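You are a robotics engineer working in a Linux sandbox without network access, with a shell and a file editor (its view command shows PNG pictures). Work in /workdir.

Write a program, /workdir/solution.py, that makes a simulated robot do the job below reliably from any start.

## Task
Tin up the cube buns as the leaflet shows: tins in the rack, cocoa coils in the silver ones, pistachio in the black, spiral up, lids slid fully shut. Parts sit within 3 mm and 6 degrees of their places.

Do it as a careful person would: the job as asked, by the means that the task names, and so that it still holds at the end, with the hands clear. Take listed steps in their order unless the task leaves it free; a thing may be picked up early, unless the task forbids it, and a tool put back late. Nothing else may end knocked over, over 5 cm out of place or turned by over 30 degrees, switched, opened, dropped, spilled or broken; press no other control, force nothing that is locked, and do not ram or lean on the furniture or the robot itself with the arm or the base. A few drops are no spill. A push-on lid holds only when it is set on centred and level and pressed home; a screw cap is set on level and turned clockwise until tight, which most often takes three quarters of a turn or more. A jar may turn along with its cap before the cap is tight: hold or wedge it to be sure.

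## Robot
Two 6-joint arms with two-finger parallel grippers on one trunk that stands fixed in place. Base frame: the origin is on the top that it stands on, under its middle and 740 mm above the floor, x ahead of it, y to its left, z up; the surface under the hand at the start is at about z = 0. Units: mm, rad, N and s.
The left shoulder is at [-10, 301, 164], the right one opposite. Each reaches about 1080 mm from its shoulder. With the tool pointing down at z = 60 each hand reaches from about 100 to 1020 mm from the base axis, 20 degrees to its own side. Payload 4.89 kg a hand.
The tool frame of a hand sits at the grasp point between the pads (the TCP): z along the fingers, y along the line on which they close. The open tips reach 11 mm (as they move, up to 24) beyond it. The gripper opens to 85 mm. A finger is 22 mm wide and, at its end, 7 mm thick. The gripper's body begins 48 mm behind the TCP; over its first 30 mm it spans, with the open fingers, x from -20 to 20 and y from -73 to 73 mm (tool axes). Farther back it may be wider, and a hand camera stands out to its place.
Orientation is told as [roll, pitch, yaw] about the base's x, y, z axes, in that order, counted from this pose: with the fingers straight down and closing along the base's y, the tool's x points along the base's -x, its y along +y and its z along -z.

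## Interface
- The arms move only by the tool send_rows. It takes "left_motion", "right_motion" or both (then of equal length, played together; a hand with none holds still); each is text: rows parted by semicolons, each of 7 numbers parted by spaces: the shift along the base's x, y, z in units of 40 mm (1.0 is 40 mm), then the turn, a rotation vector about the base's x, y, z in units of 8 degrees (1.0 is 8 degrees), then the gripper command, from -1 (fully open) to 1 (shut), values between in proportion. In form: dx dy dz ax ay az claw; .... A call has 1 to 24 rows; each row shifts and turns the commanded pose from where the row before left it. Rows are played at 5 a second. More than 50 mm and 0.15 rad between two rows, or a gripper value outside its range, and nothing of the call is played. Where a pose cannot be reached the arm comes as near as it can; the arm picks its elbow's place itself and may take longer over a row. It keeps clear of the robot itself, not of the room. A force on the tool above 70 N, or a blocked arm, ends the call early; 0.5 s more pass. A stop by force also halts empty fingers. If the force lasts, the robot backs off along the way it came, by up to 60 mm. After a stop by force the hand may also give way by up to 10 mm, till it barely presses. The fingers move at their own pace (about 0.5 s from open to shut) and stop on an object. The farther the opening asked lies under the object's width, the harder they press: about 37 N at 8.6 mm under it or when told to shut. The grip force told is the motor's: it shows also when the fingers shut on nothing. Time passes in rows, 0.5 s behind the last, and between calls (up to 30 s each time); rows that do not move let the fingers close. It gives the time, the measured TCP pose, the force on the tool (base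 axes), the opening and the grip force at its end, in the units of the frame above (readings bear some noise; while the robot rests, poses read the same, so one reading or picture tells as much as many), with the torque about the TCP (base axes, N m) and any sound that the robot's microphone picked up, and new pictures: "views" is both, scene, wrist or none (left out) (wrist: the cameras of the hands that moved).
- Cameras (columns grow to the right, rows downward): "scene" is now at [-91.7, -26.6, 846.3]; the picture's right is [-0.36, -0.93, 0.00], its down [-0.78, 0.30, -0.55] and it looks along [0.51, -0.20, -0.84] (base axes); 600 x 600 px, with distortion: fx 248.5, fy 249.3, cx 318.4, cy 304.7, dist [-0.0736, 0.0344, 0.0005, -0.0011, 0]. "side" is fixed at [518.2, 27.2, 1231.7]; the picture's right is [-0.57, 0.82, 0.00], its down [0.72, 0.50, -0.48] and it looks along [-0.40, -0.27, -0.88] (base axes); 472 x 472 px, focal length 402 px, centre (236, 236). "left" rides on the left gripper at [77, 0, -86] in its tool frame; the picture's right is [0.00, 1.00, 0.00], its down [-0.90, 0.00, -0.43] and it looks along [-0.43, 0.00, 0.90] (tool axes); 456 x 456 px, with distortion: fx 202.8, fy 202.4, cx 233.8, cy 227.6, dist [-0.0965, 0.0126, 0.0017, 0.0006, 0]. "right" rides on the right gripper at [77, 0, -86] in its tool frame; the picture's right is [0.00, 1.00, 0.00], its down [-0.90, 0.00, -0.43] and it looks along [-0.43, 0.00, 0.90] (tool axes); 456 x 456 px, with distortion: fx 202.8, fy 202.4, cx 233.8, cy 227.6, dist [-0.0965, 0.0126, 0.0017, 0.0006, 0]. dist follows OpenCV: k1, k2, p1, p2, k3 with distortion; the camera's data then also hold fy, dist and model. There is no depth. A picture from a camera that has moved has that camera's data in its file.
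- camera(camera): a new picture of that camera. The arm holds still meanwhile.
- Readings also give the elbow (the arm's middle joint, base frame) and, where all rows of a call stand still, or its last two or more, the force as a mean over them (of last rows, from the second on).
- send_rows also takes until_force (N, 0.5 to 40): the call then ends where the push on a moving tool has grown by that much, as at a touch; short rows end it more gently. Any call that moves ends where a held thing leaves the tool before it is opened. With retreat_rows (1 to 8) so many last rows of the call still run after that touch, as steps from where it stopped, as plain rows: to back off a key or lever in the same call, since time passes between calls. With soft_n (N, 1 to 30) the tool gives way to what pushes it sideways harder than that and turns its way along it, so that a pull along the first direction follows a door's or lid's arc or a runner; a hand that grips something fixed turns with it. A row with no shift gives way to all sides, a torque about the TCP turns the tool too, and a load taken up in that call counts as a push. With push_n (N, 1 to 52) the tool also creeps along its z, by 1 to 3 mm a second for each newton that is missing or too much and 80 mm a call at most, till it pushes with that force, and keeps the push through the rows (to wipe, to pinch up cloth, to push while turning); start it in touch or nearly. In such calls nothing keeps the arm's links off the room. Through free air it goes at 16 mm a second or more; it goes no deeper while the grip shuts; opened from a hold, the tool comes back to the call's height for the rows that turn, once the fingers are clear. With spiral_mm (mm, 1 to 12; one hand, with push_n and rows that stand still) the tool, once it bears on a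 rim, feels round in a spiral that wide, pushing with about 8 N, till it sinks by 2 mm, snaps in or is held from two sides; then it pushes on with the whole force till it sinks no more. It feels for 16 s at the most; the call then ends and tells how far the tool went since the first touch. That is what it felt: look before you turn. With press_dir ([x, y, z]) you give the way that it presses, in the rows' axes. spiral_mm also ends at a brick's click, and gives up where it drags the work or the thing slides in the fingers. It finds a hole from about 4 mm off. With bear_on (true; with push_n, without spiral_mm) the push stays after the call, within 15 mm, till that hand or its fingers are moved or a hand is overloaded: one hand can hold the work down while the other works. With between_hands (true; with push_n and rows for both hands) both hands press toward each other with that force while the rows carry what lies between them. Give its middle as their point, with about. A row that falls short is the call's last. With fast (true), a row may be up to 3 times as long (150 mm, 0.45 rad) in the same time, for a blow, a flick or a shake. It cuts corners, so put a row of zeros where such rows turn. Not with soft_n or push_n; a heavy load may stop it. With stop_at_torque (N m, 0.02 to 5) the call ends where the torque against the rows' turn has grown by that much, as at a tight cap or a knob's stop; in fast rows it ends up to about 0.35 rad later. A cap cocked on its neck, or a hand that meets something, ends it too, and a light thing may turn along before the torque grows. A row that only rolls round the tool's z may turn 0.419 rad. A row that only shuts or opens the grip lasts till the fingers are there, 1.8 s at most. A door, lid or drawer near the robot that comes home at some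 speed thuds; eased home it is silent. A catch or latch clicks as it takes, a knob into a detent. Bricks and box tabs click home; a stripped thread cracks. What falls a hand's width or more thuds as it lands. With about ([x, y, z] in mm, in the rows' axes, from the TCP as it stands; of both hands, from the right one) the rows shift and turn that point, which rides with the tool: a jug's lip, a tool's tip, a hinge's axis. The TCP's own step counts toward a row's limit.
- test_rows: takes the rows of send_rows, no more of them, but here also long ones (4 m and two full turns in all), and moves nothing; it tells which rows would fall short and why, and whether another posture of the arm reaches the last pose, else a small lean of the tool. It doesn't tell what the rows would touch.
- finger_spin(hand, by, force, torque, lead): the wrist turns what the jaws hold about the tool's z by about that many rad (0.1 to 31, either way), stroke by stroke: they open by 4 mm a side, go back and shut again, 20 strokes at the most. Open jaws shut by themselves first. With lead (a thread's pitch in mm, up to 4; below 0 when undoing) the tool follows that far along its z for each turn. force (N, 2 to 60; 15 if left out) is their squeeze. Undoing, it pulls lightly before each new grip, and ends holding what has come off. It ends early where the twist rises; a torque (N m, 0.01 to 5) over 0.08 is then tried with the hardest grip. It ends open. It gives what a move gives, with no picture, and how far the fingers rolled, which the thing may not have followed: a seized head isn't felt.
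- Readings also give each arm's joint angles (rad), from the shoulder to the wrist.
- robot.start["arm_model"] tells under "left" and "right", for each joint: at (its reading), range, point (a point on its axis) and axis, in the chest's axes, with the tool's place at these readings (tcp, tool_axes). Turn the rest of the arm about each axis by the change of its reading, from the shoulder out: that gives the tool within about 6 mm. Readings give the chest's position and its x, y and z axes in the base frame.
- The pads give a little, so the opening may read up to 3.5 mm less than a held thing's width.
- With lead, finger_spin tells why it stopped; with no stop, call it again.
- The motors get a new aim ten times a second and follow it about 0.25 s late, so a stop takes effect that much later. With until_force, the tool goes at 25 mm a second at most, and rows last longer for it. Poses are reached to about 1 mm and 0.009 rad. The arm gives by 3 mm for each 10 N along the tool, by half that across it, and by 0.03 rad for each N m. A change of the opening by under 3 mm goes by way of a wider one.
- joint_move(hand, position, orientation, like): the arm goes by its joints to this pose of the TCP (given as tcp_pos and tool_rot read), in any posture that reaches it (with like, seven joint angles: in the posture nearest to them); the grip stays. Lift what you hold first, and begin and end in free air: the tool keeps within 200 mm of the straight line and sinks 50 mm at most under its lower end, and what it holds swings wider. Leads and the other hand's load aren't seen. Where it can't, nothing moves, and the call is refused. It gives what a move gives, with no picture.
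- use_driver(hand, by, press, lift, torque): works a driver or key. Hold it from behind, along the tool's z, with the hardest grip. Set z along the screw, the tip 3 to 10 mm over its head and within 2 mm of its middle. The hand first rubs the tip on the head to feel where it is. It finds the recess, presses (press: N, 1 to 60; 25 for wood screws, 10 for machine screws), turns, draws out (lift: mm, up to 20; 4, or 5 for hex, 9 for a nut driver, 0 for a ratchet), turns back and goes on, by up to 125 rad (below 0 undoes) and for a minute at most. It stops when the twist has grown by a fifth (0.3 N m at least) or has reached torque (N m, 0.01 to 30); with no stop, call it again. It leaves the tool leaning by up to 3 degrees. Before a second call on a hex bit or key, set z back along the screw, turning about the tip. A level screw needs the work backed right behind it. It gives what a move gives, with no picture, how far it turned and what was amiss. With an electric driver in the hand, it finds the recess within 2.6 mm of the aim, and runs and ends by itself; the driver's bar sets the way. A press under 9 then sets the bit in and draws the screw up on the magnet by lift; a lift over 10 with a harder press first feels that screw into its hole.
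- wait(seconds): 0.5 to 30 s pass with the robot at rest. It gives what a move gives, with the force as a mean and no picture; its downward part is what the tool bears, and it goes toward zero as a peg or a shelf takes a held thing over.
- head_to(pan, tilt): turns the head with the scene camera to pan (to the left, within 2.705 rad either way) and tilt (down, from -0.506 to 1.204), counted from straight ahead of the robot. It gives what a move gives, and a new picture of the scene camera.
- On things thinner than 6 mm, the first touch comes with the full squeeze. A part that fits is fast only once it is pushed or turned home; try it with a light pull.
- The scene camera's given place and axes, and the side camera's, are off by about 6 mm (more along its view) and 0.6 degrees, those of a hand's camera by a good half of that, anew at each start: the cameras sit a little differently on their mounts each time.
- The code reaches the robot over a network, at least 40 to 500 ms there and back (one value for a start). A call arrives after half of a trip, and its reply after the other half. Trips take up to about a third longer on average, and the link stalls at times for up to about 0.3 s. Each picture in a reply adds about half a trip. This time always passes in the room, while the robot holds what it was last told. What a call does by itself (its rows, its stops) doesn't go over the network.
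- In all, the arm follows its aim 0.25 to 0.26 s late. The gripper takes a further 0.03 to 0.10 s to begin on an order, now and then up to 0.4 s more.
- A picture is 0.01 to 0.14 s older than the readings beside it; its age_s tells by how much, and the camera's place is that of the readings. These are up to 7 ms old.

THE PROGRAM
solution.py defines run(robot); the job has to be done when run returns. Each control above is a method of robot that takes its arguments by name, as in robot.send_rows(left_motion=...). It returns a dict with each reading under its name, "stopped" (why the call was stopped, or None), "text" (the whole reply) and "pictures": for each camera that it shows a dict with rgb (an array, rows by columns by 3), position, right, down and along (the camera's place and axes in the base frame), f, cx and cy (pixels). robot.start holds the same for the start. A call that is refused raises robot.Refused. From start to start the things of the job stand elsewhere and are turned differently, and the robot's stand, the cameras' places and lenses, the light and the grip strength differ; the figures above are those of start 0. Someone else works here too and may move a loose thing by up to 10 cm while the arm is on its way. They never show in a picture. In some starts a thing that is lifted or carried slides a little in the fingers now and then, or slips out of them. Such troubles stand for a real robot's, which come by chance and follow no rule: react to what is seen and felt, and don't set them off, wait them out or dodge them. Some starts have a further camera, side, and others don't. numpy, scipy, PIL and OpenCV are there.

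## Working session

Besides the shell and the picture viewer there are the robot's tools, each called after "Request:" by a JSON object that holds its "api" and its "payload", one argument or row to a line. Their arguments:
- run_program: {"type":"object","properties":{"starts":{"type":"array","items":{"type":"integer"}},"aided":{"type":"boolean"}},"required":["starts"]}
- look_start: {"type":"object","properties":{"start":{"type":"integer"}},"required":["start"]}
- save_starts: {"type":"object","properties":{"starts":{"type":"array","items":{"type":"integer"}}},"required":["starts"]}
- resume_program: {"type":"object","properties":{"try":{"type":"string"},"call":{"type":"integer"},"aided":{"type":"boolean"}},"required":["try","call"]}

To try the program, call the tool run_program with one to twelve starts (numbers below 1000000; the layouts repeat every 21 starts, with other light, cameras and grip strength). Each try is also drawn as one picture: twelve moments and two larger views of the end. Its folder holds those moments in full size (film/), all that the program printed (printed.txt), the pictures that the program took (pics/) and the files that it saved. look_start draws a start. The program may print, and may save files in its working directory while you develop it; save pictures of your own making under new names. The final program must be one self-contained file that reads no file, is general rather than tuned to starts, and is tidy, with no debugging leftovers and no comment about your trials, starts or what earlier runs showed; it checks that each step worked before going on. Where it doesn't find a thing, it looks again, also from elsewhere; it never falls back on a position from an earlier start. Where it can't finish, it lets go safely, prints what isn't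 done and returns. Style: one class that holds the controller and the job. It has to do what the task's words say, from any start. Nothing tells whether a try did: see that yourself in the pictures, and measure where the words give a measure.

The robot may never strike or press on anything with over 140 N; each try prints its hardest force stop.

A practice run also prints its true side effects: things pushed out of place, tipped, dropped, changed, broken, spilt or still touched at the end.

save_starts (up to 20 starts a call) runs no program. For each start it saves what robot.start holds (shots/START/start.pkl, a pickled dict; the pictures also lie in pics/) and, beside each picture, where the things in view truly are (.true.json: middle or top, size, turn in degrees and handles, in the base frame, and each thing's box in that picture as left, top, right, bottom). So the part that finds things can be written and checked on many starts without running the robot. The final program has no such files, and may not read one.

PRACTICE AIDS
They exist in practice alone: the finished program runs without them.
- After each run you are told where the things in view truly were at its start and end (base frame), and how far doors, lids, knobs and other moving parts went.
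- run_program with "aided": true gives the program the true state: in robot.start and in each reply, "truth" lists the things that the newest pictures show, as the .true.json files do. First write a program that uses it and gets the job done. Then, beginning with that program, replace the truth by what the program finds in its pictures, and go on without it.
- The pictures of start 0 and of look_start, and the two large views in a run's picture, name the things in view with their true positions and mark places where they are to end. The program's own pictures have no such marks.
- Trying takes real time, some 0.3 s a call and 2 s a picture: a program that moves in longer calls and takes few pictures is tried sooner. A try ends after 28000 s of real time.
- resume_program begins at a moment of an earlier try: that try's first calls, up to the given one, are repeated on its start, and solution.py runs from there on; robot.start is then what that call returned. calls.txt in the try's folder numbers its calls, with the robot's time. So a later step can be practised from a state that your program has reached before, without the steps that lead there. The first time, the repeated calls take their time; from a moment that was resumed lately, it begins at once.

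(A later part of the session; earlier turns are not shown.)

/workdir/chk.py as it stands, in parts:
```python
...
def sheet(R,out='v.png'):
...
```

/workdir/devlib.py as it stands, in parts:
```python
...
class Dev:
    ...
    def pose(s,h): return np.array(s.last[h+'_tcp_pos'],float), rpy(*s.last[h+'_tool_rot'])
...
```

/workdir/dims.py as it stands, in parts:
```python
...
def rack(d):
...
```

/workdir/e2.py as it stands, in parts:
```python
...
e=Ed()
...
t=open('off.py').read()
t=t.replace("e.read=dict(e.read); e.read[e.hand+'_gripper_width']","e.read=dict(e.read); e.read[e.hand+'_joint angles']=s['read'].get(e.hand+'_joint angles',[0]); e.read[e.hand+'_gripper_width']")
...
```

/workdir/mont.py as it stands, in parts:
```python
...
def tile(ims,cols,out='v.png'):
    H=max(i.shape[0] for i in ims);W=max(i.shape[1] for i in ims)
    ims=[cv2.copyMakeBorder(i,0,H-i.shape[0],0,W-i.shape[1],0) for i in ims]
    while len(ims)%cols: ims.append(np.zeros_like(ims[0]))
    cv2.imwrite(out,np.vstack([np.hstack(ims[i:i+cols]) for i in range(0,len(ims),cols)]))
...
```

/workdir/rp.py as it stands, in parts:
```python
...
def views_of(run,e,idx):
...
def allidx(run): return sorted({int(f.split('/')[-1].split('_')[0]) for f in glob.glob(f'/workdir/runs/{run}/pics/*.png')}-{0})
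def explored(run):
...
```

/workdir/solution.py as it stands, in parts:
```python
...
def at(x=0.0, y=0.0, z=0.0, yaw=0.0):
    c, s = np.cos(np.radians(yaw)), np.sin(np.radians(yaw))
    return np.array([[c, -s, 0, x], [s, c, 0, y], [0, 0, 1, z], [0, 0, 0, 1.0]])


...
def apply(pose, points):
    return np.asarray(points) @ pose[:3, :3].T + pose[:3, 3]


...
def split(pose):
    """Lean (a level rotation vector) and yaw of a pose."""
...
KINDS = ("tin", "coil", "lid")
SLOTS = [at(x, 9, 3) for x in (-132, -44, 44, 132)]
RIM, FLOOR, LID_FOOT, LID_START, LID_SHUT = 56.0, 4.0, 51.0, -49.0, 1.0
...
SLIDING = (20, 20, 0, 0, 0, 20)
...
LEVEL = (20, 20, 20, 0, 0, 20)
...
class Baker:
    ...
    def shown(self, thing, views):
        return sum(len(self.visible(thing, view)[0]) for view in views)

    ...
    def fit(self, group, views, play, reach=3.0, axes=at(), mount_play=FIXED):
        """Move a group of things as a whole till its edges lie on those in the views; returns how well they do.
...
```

View /workdir/v.png

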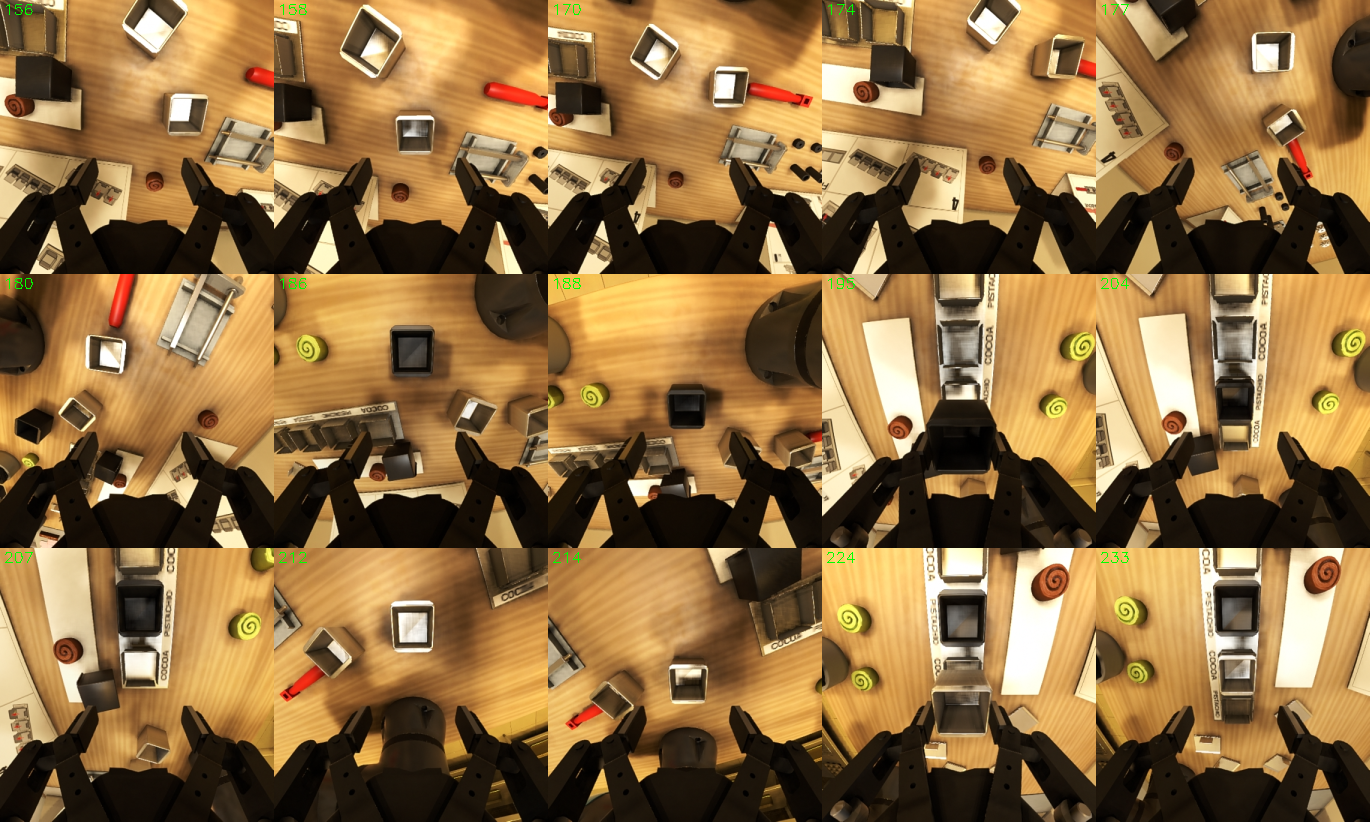

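Request:
{"api": "run_program", "payload": {
  "starts": [252,253,254,255,256,257,258,259,260,262]
}}

```text
start 252: the program ran to its end; ended at 660 s after 589 calls; force stops 0; side effects: none; picture: runs/048_start252/film.png
truly, at the start (base frame, mm): tin rack middle [260.0, -34.0, 15.0], turned -89.0 degrees; cube tin middle [255.0, 247.0, 28.0], turned 37.0 degrees; cocoa dough coil middle [292.0, -258.0, 14.0], turned -11.0 degrees; sliding lid middle [115.0, -301.0, 13.0], turned -171.0 degrees; cube tin middle [139.0, 164.0, 28.0], turned 101.0 degrees; pistachio dough coil middle [440.0, -49.0, 14.0], turned -109.0 degrees; sliding lid middle [198.0, -641.0, 13.0], turned -59.0 degrees; cube tin middle [489.0, 193.0, 28.0], turned -101.0 degrees; cocoa dough coil middle [360.0, 122.0, 14.0], turned -55.0 degrees; sliding lid middle [342.0, -553.0, 13.0], turned -138.0 degrees; cube tin middle [94.0, -135.0, 28.0], turned 167.0 degrees; pistachio dough coil middle [467.0, 75.0, 14.0], turned -133.0 degrees; sliding lid middle [248.0, -395.0, 13.0], turned 153.0 degrees; pastry board middle [376.0, -150.0, 4.0], turned -90.0 degrees; leaflet middle [626.0, -123.0, 133.0], turned -88.0 degrees
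truly, at the end (base frame, mm): tin rack middle [261.0, -34.0, 15.0], turned -89.0 degrees; cube tin middle [267.0, 98.0, 31.0], turned 91.0 degrees; cocoa dough coil middle [271.0, -78.0, 21.0], turned -40.0 degrees; sliding lid middle [275.0, -165.0, 67.0], turned -89.0 degrees; cube tin middle [269.0, 9.0, 31.0], turned 91.0 degrees; pistachio dough coil middle [269.0, 9.0, 21.0], turned -86.0 degrees; sliding lid middle [273.0, -78.0, 67.0], turned -89.0 degrees; cube tin middle [272.0, -78.0, 31.0], turned -89.0 degrees; cocoa dough coil middle [267.0, 97.0, 21.0], turned -21.0 degrees; sliding lid middle [268.0, 98.0, 67.0], turned -89.0 degrees; cube tin middle [274.0, -165.0, 31.0], turned -89.0 degrees; pistachio dough coil middle [273.0, -167.0, 21.0], turned -107.0 degrees; sliding lid middle [270.0, 9.0, 67.0], turned -89.0 degrees; pastry board middle [376.0, -150.0, 4.0], turned -90.0 degrees; leaflet middle [626.0, -123.0, 133.0], turned -88.0 degrees
Trouble with a lid: right hand out of reach, approached as far as the arm can
Trouble with a lid: right hand out of reach, approached as far as the arm can
All four buns are tinned up.

start 253: the program ran to its end; ended at 669 s after 555 calls; force stops 0; side effects: none; picture: runs/048_start253/film.png
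truly, at the start (base frame, mm): tin rack middle [252.0, 50.0, 15.0], turned -90.0 degrees; cube tin middle [131.0, 154.0, 28.0], turned 92.0 degrees; cocoa dough coil middle [375.0, -58.0, 22.0], turned 90.0 degrees; sliding lid middle [128.0, -60.0, 13.0], turned 123.0 degrees; cube tin middle [286.0, 429.0, 28.0], turned 168.0 degrees; pistachio dough coil middle [461.0, -14.0, 14.0], turned 81.0 degrees; sliding lid middle [272.0, -328.0, 13.0], turned -64.0 degrees; cube tin middle [394.0, 263.0, 28.0], turned 161.0 degrees; cocoa dough coil middle [431.0, 119.0, 18.0], turned -77.0 degrees; sliding lid middle [141.0, -235.0, 13.0], turned 45.0 degrees; cube tin middle [425.0, 360.0, 28.0], turned -31.0 degrees; pistachio dough coil middle [394.0, 10.0, 22.0], turned 7.0 degrees; sliding lid middle [473.0, -284.0, 13.0], turned -113.0 degrees; pastry board middle [375.0, -23.0, 4.0], turned -90.0 degrees; leaflet middle [614.0, 49.0, 133.0], turned -93.0 degrees
truly, at the end (base frame, mm): tin rack middle [252.0, 50.0, 15.0], turned -90.0 degrees; cube tin middle [262.0, 7.0, 31.0], turned 90.0 degrees; cocoa dough coil middle [261.0, 6.0, 21.0], turned 114.0 degrees; sliding lid middle [263.0, -82.0, 67.0], turned -90.0 degrees; cube tin middle [262.0, -81.0, 31.0], turned -90.0 degrees; pistachio dough coil middle [262.0, -82.0, 21.0], turned 167.0 degrees; sliding lid middle [263.0, 94.0, 67.0], turned -90.0 degrees; cube tin middle [262.0, 183.0, 31.0], turned -90.0 degrees; cocoa dough coil middle [261.0, 183.0, 21.0], turned -40.0 degrees; sliding lid middle [263.0, 7.0, 67.0], turned -90.0 degrees; cube tin middle [262.0, 94.0, 31.0], turned 90.0 degrees; pistachio dough coil middle [262.0, 95.0, 21.0], turned 0.0 degrees; sliding lid middle [263.0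, 184.0, 67.0], turned -90.0 degrees; pastry board middle [375.0, -23.0, 4.0], turned -90.0 degrees; leaflet middle [614.0, 49.0, 133.0], turned -93.0 degrees
Trouble with a coil: the held thing left the tool
All four buns are tinned up.

start 254: the program ran to its end; ended at 937 s after 759 calls; force stops 0; side effects: none; picture: runs/048_start254/film.png
truly, at the start (base frame, mm): tin rack middle [254.0, -161.0, 15.0], turned -91.0 degrees; cube tin middle [267.0, 114.0, 28.0], turned -98.0 degrees; cocoa dough coil middle [90.0, -52.0, 14.0], turned 50.0 degrees; sliding lid middle [87.0, -286.0, 13.0], turned 118.0 degrees; cube tin middle [133.0, 235.0, 28.0], turned 120.0 degrees; pistachio dough coil middle [442.0, -123.0, 19.0], turned -54.0 degrees; sliding lid middle [270.0, -556.0, 13.0], turned -84.0 degrees; cube tin middle [502.0, 159.0, 28.0], turned -161.0 degrees; cocoa dough coil middle [414.0, -32.0, 22.0], turned 46.0 degrees; sliding lid middle [383.0, -497.0, 13.0], turned -147.0 degrees; cube tin middle [383.0, 71.0, 28.0], turned -138.0 degrees; pistachio dough coil middle [50.0, 109.0, 14.0], turned 126.0 degrees; sliding lid middle [185.0, -435.0, 13.0], turned -112.0 degrees; pastry board middle [393.0, -146.0, 4.0], turned -84.0 degrees; leaflet middle [599.0, -174.0, 133.0], turned -95.0 degrees
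truly, at the end (base frame, mm): tin rack middle [254.0, -161.0, 15.0], turned -91.0 degrees; cube tin middle [264.0, -205.0, 31.0], turned -91.0 degrees; cocoa dough coil middle [263.0, -204.0, 21.0], turned -128.0 degrees; sliding lid middle [265.0, -205.0, 67.0], turned -91.0 degrees; cube tin middle [262.0, -294.0, 31.0], turned -91.0 degrees; pistachio dough coil middle [264.0, -117.0, 21.0], turned 2.0 degrees; sliding lid middle [266.0, -117.0, 67.0], turned -91.0 degrees; cube tin middle [266.0, -29.0, 31.0], turned 88.0 degrees; cocoa dough coil middle [265.0, -29.0, 21.0], turned 69.0 degrees; sliding lid middle [267.0, -29.0, 67.0], turned -92.0 degrees; cube tin middle [265.0, -117.0, 31.0], turned -91.0 degrees; sliding lid middle [263.0, -293.0, 67.0], turned -91.0 degrees; pastry board middle [393.0, -145.0, 4.0], turned -84.0 degrees; leaflet middle [599.0, -174.0, 133.0], turned -95.0 degrees
Trouble with a tin: the fingers did not close on the part
Trouble with a tin: the tin does not go into its pocket
Trouble with a lid: the part has slipped
All four buns are tinned up.

start 255: the program ran to its end; ended at 627 s after 518 calls; force stops 0; side effects: none; picture: runs/048_start255/film.png
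truly, at the start (base frame, mm): tin rack middle [259.0, 67.0, 15.0], turned -89.0 degrees; cube tin middle [115.0, 266.0, 28.0], turned 53.0 degrees; cocoa dough coil middle [131.0, 45.0, 14.0], turned -117.0 degrees; sliding lid middle [109.0, -49.0, 13.0], turned -175.0 degrees; cube tin middle [292.0, 438.0, 28.0], turned -46.0 degrees; pistachio dough coil middle [411.0, 158.0, 22.0], turned -156.0 degrees; sliding lid middle [198.0, -209.0, 13.0], turned -4.0 degrees; cube tin middle [466.0, 373.0, 28.0], turned -35.0 degrees; cocoa dough coil middle [116.0, 124.0, 14.0], turned -158.0 degrees; sliding lid middle [479.0, -260.0, 13.0], turned -77.0 degrees; cube tin middle [349.0, 320.0, 28.0], turned -121.0 degrees; pistachio dough coil middle [398.0, 35.0, 22.0], turned -173.0 degrees; sliding lid middle [340.0, -222.0, 13.0], turned 80.0 degrees; leaflet middle [585.0, 54.0, 133.0], turned -80.0 degrees; pastry board middle [376.0, 50.0, 4.0], turned -90.0 degrees
truly, at the end (base frame, mm): tin rack middle [260.0, 67.0, 15.0], turned -89.0 degrees; cube tin middle [271.0, 23.0, 31.0], turned 91.0 degrees; cocoa dough coil middle [271.0, 24.0, 21.0], turned -114.0 degrees; sliding lid middle [274.0, -65.0, 67.0], turned -89.0 degrees; cube tin middle [273.0, -65.0, 31.0], turned -89.0 degrees; pistachio dough coil middle [273.0, -65.0, 21.0], turned -151.0 degrees; sliding lid middle [268.0, 200.0, 67.0], turned -89.0 degrees; cube tin middle [267.0, 200.0, 31.0], turned 91.0 degrees; cocoa dough coil middle [267.0, 200.0, 21.0], turned 173.0 degrees; sliding lid middle [270.0, 111.0, 67.0], turned -89.0 degrees; cube tin middle [269.0, 111.0, 31.0], turned -89.0 degrees; pistachio dough coil middle [269.0, 111.0, 21.0], turned -142.0 degrees; sliding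 lid middle [272.0, 24.0, 67.0], turned -89.0 degrees; pastry board middle [376.0, 50.0, 4.0], turned -90.0 degrees; leaflet middle [585.0, 54.0, 133.0], turned -80.0 degrees
Trouble with a tin: the fingers did not close on the part
All four buns are tinned up.

start 256: the program ran to its end; ended at 629 s after 497 calls; force stops 0; side effects: none; picture: runs/048_start256/film.png
truly, at the start (base frame, mm): tin rack middle [252.0, -50.0, 15.0], turned -90.0 degrees; cube tin middle [261.0, 196.0, 28.0], turned -82.0 degrees; cocoa dough coil middle [349.0, -166.0, 22.0], turned -68.0 degrees; sliding lid middle [70.0, -152.0, 13.0], turned 158.0 degrees; cube tin middle [170.0, 313.0, 28.0], turned -105.0 degrees; pistachio dough coil middle [426.0, 65.0, 22.0], turned -15.0 degrees; sliding lid middle [235.0, -362.0, 13.0], turned -45.0 degrees; cube tin middle [306.0, 324.0, 28.0], turned 3.0 degrees; cocoa dough coil middle [167.0, 222.0, 14.0], turned -76.0 degrees; sliding lid middle [386.0, -530.0, 13.0], turned 5.0 degrees; cube tin middle [427.0, 231.0, 28.0], turned -78.0 degrees; pistachio dough coil middle [116.0, -22.0, 14.0], turned -113.0 degrees; sliding lid middle [386.0, -270.0, 13.0], turned 161.0 degrees; pastry board middle [389.0, -37.0, 4.0], turned -94.0 degrees; leaflet middle [620.0, -140.0, 133.0], turned -89.0 degrees
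truly, at the end (base frame, mm): tin rack middle [253.0, -50.0, 15.0], turned -90.0 degrees; cube tin middle [263.0, 82.0, 31.0], turned -90.0 degrees; cocoa dough coil middle [263.0, 81.0, 21.0], turned -8.0 degrees; sliding lid middle [264.0, -6.0, 67.0], turned -90.0 degrees; cube tin middle [262.0, -182.0, 31.0], turned -90.0 degrees; pistachio dough coil middle [262.0, -4.0, 21.0], turned 15.0 degrees; sliding lid middle [263.0, -182.0, 67.0], turned -90.0 degrees; cube tin middle [263.0, -94.0, 31.0], turned -90.0 degrees; cocoa dough coil middle [262.0, -95.0, 21.0], turned -77.0 degrees; sliding lid middle [264.0, -94.0, 67.0], turned -90.0 degrees; cube tin middle [263.0, -6.0, 31.0], turned -90.0 degrees; pistachio dough coil middle [263.0, -181.0, 21.0], turned 58.0 degrees; sliding lid middle [264.0, 82.0, 67.0], turned -90.0 degrees; pastry board middle [389.0, -37.0, 4.0], turned -94.0 degrees; leaflet middle [620.0, -140.0, 133.0], turned -89.0 degrees
Trouble with a tin: the fingers did not close on the part
All four buns are tinned up.

start 257: the program ran to its end; ended at 672 s after 583 calls; force stops 0; side effects: none; picture: runs/048_start257/film.png
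truly, at the start (base frame, mm): tin rack middle [252.0, -50.0, 15.0], turned -90.0 degrees; cube tin middle [245.0, 206.0, 28.0], turned -75.0 degrees; cocoa dough coil middle [154.0, -88.0, 14.0], turned 162.0 degrees; sliding lid middle [256.0, -340.0, 13.0], turned -92.0 degrees; cube tin middle [242.0, 315.0, 28.0], turned -95.0 degrees; pistachio dough coil middle [428.0, -197.0, 19.0], turned 145.0 degrees; sliding lid middle [44.0, -284.0, 13.0], turned -158.0 degrees; cube tin middle [73.0, 268.0, 28.0], turned 20.0 degrees; cocoa dough coil middle [78.0, -165.0, 14.0], turned 41.0 degrees; sliding lid middle [423.0, -402.0, 13.0], turned -4.0 degrees; cube tin middle [347.0, 187.0, 28.0], turned 176.0 degrees; pistachio dough coil middle [395.0, 31.0, 22.0], turned -55.0 degrees; sliding lid middle [360.0, -302.0, 13.0], turned -71.0 degrees; pastry board middle [405.0, -39.0, 4.0], turned -84.0 degrees; leaflet middle [588.0, 56.0, 133.0], turned -87.0 degrees
truly, at the end (base frame, mm): tin rack middle [252.0, -50.0, 15.0], turned -90.0 degrees; sliding lid middle [264.0, -182.0, 67.0], turned -90.0 degrees; cube tin middle [262.0, -94.0, 31.0], turned 90.0 degrees; sliding lid middle [263.0, -94.0, 67.0], turned -90.0 degrees; sliding lid middle [263.0, 84.0, 67.0], turned -90.0 degrees; pastry board middle [405.0, -39.0, 4.0], turned -84.0 degrees
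Trouble with a tin: the held thing left the tool
Trouble with a tin: the part has slipped
All four buns are tinned up.

start 258: the program ran to its end; ended at 767 s after 584 calls; force stops 0; side effects: none; picture: runs/048_start258/film.png
truly, at the start (base frame, mm): tin rack middle [248.0, -154.0, 15.0], turned -89.0 degrees; cube tin middle [225.0, 108.0, 28.0], turned 65.0 degrees; cocoa dough coil middle [194.0, -496.0, 14.0], turned -74.0 degrees; sliding lid middle [300.0, -414.0, 13.0], turned 121.0 degrees; cube tin middle [92.0, 240.0, 28.0], turned 167.0 degrees; pistachio dough coil middle [73.0, -268.0, 14.0], turned -123.0 degrees; sliding lid middle [223.0, -621.0, 13.0], turned -35.0 degrees; cube tin middle [422.0, 68.0, 28.0], turned 8.0 degrees; cocoa dough coil middle [440.0, -235.0, 22.0], turned 165.0 degrees; sliding lid middle [343.0, -576.0, 13.0], turned -149.0 degrees; cube tin middle [417.0, 205.0, 28.0], turned -53.0 degrees; pistachio dough coil middle [464.0, -309.0, 22.0], turned 30.0 degrees; sliding lid middle [408.0, -458.0, 13.0], turned -125.0 degrees; pastry board middle [415.0, -196.0, 4.0], turned -73.0 degrees; brownie pack middle [146.0, -885.0, 9.0], turned -4.0 degrees; leaflet middle [630.0, -192.0, 133.0], turned -89.0 degrees
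truly, at the end (base frame, mm): tin rack middle [249.0, -154.0, 15.0], turned -90.0 degrees; cube tin middle [258.0, -23.0, 31.0], turned 90.0 degrees; cocoa dough coil middle [257.0, -23.0, 21.0], turned 14.0 degrees; sliding lid middle [260.0, -198.0, 67.0], turned -90.0 degrees; cube tin middle [259.0, -286.0, 31.0], turned -90.0 degrees; pistachio dough coil middle [257.0, -111.0, 21.0], turned -154.0 degrees; sliding lid middle [260.0, -286.0, 67.0], turned -90.0 degrees; cube tin middle [259.0, -199.0, 31.0], turned 90.0 degrees; cocoa dough coil middle [259.0, -199.0, 21.0], turned -128.0 degrees; sliding lid middle [259.0, -22.0, 67.0], turned -90.0 degrees; cube tin middle [258.0, -110.0, 31.0], turned -90.0 degrees; pistachio dough coil middle [259.0, -285.0, 21.0], turned -38.0 degrees; sliding lid middle [259.0, -111.0, 67.0], turned -90.0 degrees; pastry board middle [415.0, -196.0, 4.0], turned -73.0 degrees; leaflet middle [630.0, -192.0, 133.0], turned -89.0 degrees
All four buns are tinned up.

start 259: the program ran to its end; ended at 570 s after 500 calls; force stops 0; side effects: none; picture: runs/048_start259/film.png
truly, at the start (base frame, mm): tin rack middle [252.0, 50.0, 15.0], turned -90.0 degrees; cube tin middle [92.0, 287.0, 28.0], turned 50.0 degrees; cocoa dough coil middle [438.0, -148.0, 14.0], turned -147.0 degrees; sliding lid middle [129.0, -200.0, 13.0], turned 140.0 degrees; cube tin middle [361.0, 410.0, 28.0], turned -42.0 degrees; pistachio dough coil middle [444.0, 106.0, 14.0], turned -28.0 degrees; sliding lid middle [172.0, -335.0, 13.0], turned -160.0 degrees; cube tin middle [190.0, 396.0, 28.0], turned -30.0 degrees; cocoa dough coil middle [344.0, -51.0, 22.0], turned 37.0 degrees; sliding lid middle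 [468.0, -392.0, 13.0], turned -122.0 degrees; cube tin middle [448.0, 282.0, 28.0], turned 176.0 degrees; pistachio dough coil middle [143.0, -83.0, 14.0], turned -130.0 degrees; sliding lid middle [289.0, -232.0, 13.0], turned 131.0 degrees; leaflet middle [610.0, 63.0, 133.0], turned -86.0 degrees; pastry board middle [376.0, 50.0, 4.0], turned -90.0 degrees
truly, at the end (base frame, mm): tin rack middle [253.0, 50.0, 15.0], turned -90.0 degrees; cube tin middle [263.0, 5.0, 31.0], turned 90.0 degrees; cocoa dough coil middle [263.0, 181.0, 21.0], turned -116.0 degrees; sliding lid middle [264.0, 6.0, 67.0], turned -90.0 degrees; cube tin middle [262.0, -82.0, 31.0], turned -90.0 degrees; pistachio dough coil middle [263.0, 93.0, 21.0], turned 3.0 degrees; sliding lid middle [264.0, -83.0, 67.0], turned -90.0 degrees; cube tin middle [263.0, 182.0, 31.0], turned -90.0 degrees; cocoa dough coil middle [262.0, 5.0, 21.0], turned 93.0 degrees; sliding lid middle [264.0, 93.0, 67.0], turned -90.0 degrees; cube tin middle [263.0, 94.0, 31.0], turned -90.0 degrees; pistachio dough coil middle [262.0, -82.0, 21.0], turned -159.0 degrees; sliding lid middle [264.0, 182.0, 67.0], turned -90.0 degrees; pastry board middle [376.0, 50.0, 4.0], turned -90.0 degrees; leaflet middle [610.0, 63.0, 133.0], turned -86.0 degrees
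All four buns are tinned up.

start 260: the program ran to its end; ended at 611 s after 538 calls; force stops 0; side effects: none; picture: runs/048_start260/film.png
truly, at the start (base frame, mm): tin rack middle [231.0, -373.0, 15.0], turned -85.0 degrees; cube tin middle [91.0, -229.0, 28.0], turned 9.0 degrees; cocoa dough coil middle [344.0, -104.0, 14.0], turned -132.0 degrees; sliding lid middle [145.0, -643.0, 13.0], turned 128.0 degrees; cube tin middle [120.0, 47.0, 28.0], turned -46.0 degrees; pistachio dough coil middle [420.0, -554.0, 14.0], turned 107.0 degrees; sliding lid middle [468.0, -660.0, 13.0], turned -103.0 degrees; cube tin middle [463.0, 10.0, 28.0], turned -119.0 degrees; cocoa dough coil middle [357.0, -284.0, 22.0], turned -47.0 degrees; sliding lid middle [350.0, -718.0, 13.0], turned 150.0 degrees; cube tin middle [200.0, -90.0, 28.0], turned 59.0 degrees; pistachio dough coil middle [426.0, -433.0, 19.0], turned 72.0 degrees; sliding lid middle [332.0, -610.0, 13.0], turned -176.0 degrees; leaflet middle [580.0, -280.0, 133.0], turned -89.0 degrees; drying board middle [406.0, 165.0, 10.0], turned -90.0 degrees; docker frame middle [406.0, 172.0, 24.0], turned -180.0 degrees
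truly, at the end (base frame, mm): tin rack middle [231.0, -373.0, 15.0], turned -85.0 degrees; cube tin middle [244.0, -416.0, 31.0], turned -85.0 degrees; cocoa dough coil middle [229.0, -242.0, 21.0], turned -99.0 degrees; sliding lid middle [238.0, -328.0, 67.0], turned -85.0 degrees; cube tin middle [237.0, -328.0, 31.0], turned 95.0 degrees; pistachio dough coil middle [236.0, -329.0, 21.0], turned -158.0 degrees; sliding lid middle [245.0, -416.0, 67.0], turned -85.0 degrees; cube tin middle [230.0, -241.0, 31.0], turned -85.0 degrees; cocoa dough coil middle [243.0, -417.0, 21.0], turned -44.0 degrees; sliding lid middle [231.0, -241.0, 67.0], turned -85.0 degrees; cube tin middle [251.0, -504.0, 31.0], turned -85.0 degrees; pistachio dough coil middle [251.0, -504.0, 21.0], turned -44.0 degrees; sliding lid middle [252.0, -504.0, 67.0], turned -86.0 degrees; pastry board middle [384.0, -333.0, 4.0], turned -94.0 degrees; leaflet middle [580.0, -280.0, 133.0], turned -89.0 degrees
All four buns are tinned up.

start 262: the program ran to its end; ended at 1049 s after 751 calls; force stops 0; side effects: none; picture: runs/048_start262/film.png
truly, at the start (base frame, mm): tin rack middle [129.0, 8.0, 15.0], turned -88.0 degrees; cube tin middle [386.0, 369.0, 28.0], turned 93.0 degrees; cocoa dough coil middle [409.0, 183.0, 22.0], turned 142.0 degrees; sliding lid middle [263.0, -107.0, 13.0], turned 113.0 degrees; cube tin middle [217.0, 249.0, 28.0], turned 166.0 degrees; pistachio dough coil middle [415.0, -114.0, 14.0], turned 137.0 degrees; sliding lid middle [174.0, -332.0, 13.0], turned 109.0 degrees; cube tin middle [406.0, 468.0, 28.0], turned -164.0 degrees; cocoa dough coil middle [455.0, 84.0, 22.0], turned 129.0 degrees; sliding lid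 middle [317.0, -220.0, 13.0], turned 165.0 degrees; cube tin middle [216.0, 338.0, 28.0], turned -98.0 degrees; pistachio dough coil middle [237.0, 166.0, 14.0], turned -6.0 degrees; sliding lid middle [260.0, 53.0, 13.0], turned 37.0 degrees; leaflet middle [609.0, 62.0, 133.0], turned -90.0 degrees; pastry board middle [416.0, 151.0, 4.0], turned -84.0 degrees; brownie pack middle [146.0, -635.0, 9.0], turned -4.0 degrees
truly, at the end (base frame, mm): tin rack middle [130.0, 8.0, 15.0], turned -88.0 degrees; cube tin middle [135.0, 141.0, 31.0], turned 92.0 degrees; sliding lid middle [136.0, 141.0, 67.0], turned -88.0 degrees; cube tin middle [145.0, -123.0, 31.0], turned -88.0 degrees; pistachio dough coil middle [145.0, -123.0, 21.0], turned 164.0 degrees; sliding lid middle [139.0, 54.0, 67.0], turned -88.0 degrees; cube tin middle [141.0, -34.0, 31.0], turned -88.0 degrees; cocoa dough coil middle [141.0, -34.0, 21.0], turned -137.0 degrees; sliding lid middle [146.0, -122.0, 67.0], turned -88.0 degrees; cube tin middle [138.0, 54.0, 31.0], turned -88.0 degrees; pistachio dough coil middle [137.0, 54.0, 21.0], turned 6.0 degrees; sliding lid middle [142.0, -34.0, 67.0], turned -88.0 degrees; pastry board middle [416.0, 151.0, 4.0], turned -84.0 degrees
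Trouble with a tin: the held thing left the tool
Trouble with a coil: the held thing left the tool
Trouble with a lid: the fingers did not close on the part
Trouble with a lid: the lid does not slide on
Trouble with a lid: the held thing left the tool
Trouble with a lid: the lid does not slide on
All four buns are tinned up.
```

```bash
cd /workdir && python - <<'E'
from chk import *
sheet({f'048_start{k}':v for k,v in {252:(261,-34,-89),253:(252,50,-90),254:(254,-161,-91),255:(260,67,-89),256:(253,-50,-90),257:(252,-50,-90),258:(249,-154,-90),259:(253,50,-90),260:(231,-373,-85),262:(130,8,-88)}.items()},'v2.png')
run='048_start257'; e=explored(run); idx=allidx(run); V=views_of(run,e,idx[-22:])
e.things=[t for t in e.things if t.kind not in KINDS]; print('rack',P(e.rack.pose))
for k,s in enumerate(SLOTS):
    lid=Record(kind='lid',pose=e.rack.pose@s@at(0,2.2,LID_FOOT),slot=k)
    good=[v for v in V if e.shown(lid,[v])>25 and e.fit([Record(**vars(lid))],[v],SLIDING,3)>0.8]
    q=e.fit([lid],good,LEVEL,3); print(k,[v.i for v in good],round(q,2),apply(lid.pose,(0,0,12.7)).round(1),round(split(lid.pose)[1]))
tile([cv2.resize(v.rgb[:370,:,::-1],None,fx=1,fy=1) for v in [V[i] for i in(-12,-7,-6,-3,-2,-1)]],3)
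E
cat runs/04[78]_*/printed.txt | grep -v "^$" | sed 's/with a [a-z]*//' | sort | uniq -c; for d in runs/04[78]_*; do cmp -s $d/solution.py solution.py || echo differs $d; done
```

```text
rack (251.7,-50.6,0.0 y-90 t0)
0 [503, 506, 582] 0.92 [262.3  83.6  66.9] -90
1 [579, 582] 0.93 [262.4  -6.9  67.7] -90
2 [541, 579, 628] 0.94 [262.2 -94.6  67. ] -90
3 [631] 1.02 [ 263.1 -183.    66.2] -90
     21 All four buns are tinned up.
      2 Trouble : right hand out of reach, approached as far as the arm can
      8 Trouble : the fingers did not close on the part
     17 Trouble : the held thing left the tool
      2 Trouble : the lid does not slide on
      2 Trouble : the part has slipped
      1 Trouble : the tin does not go into its pocket
```

View /workdir/v2.png

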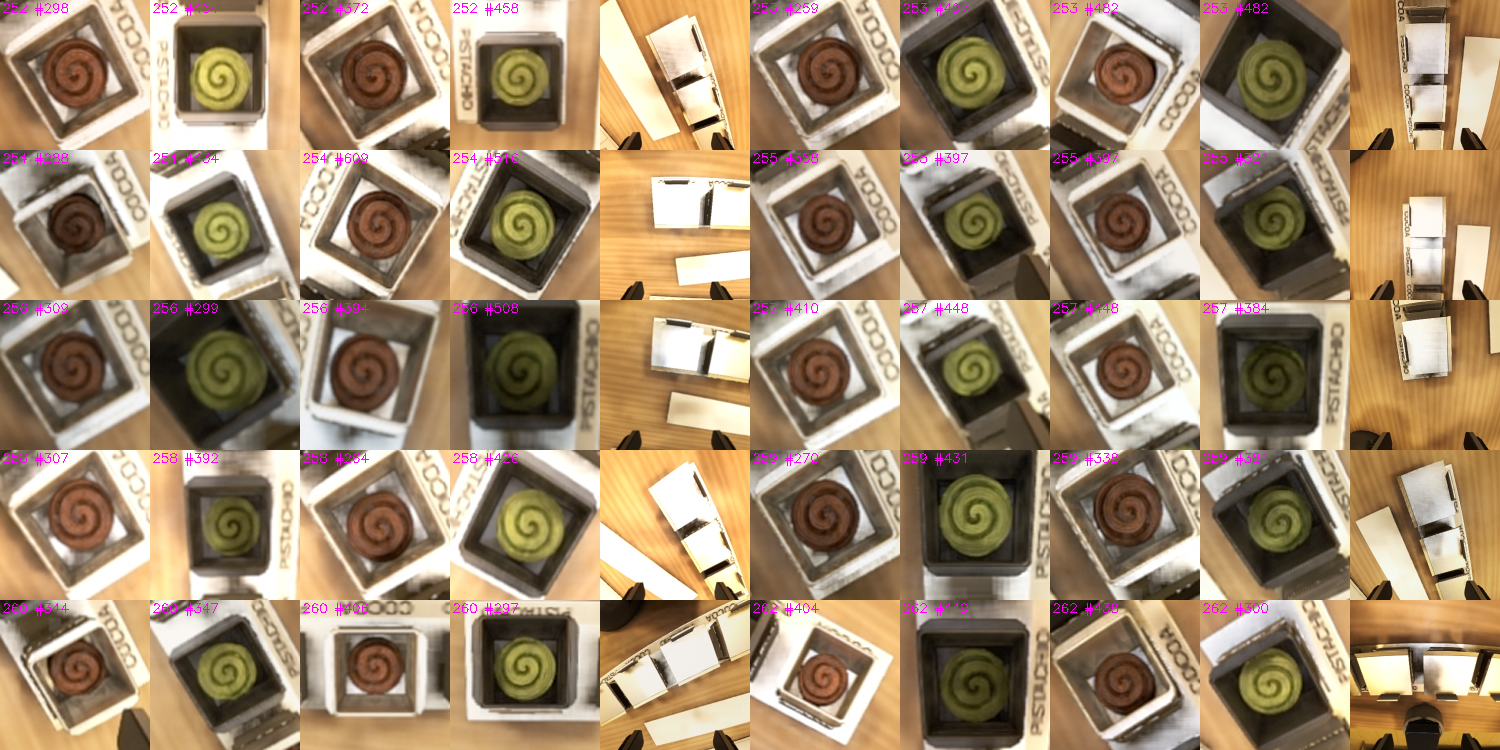

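View /workdir/v.png

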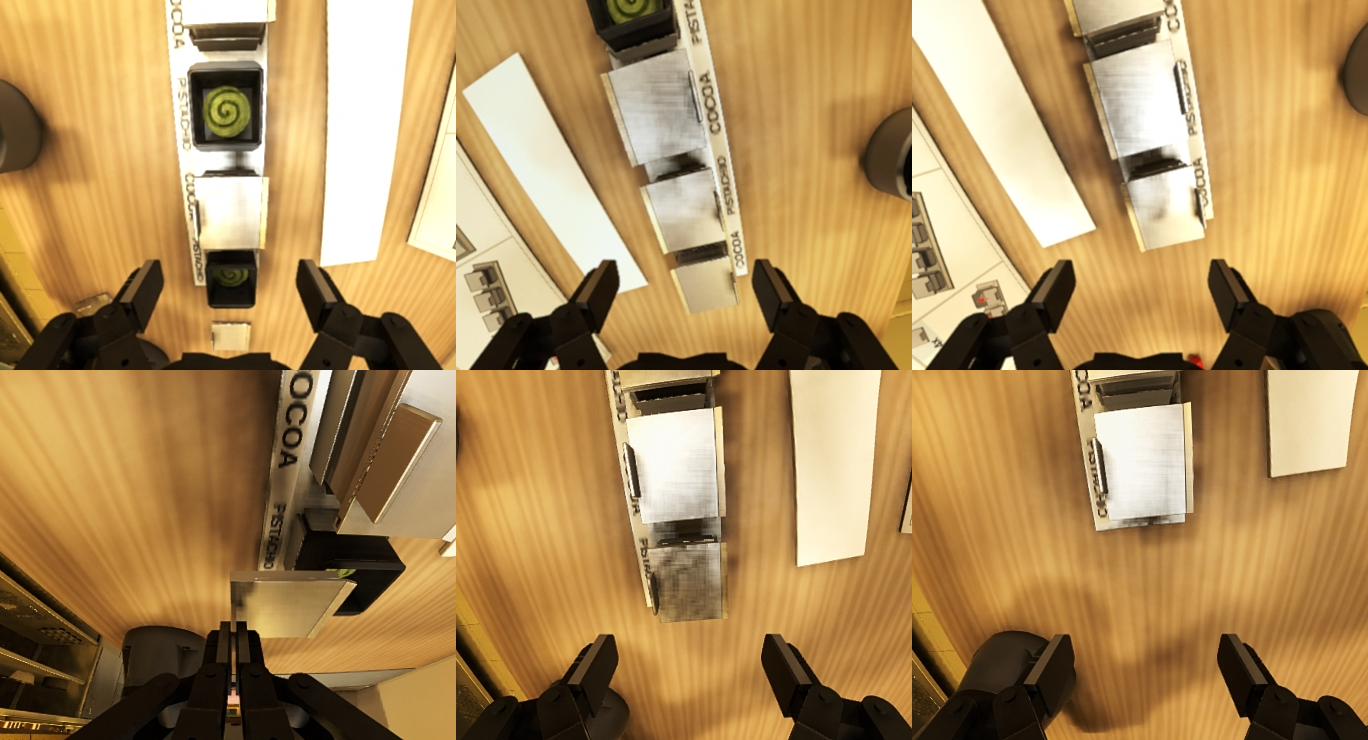

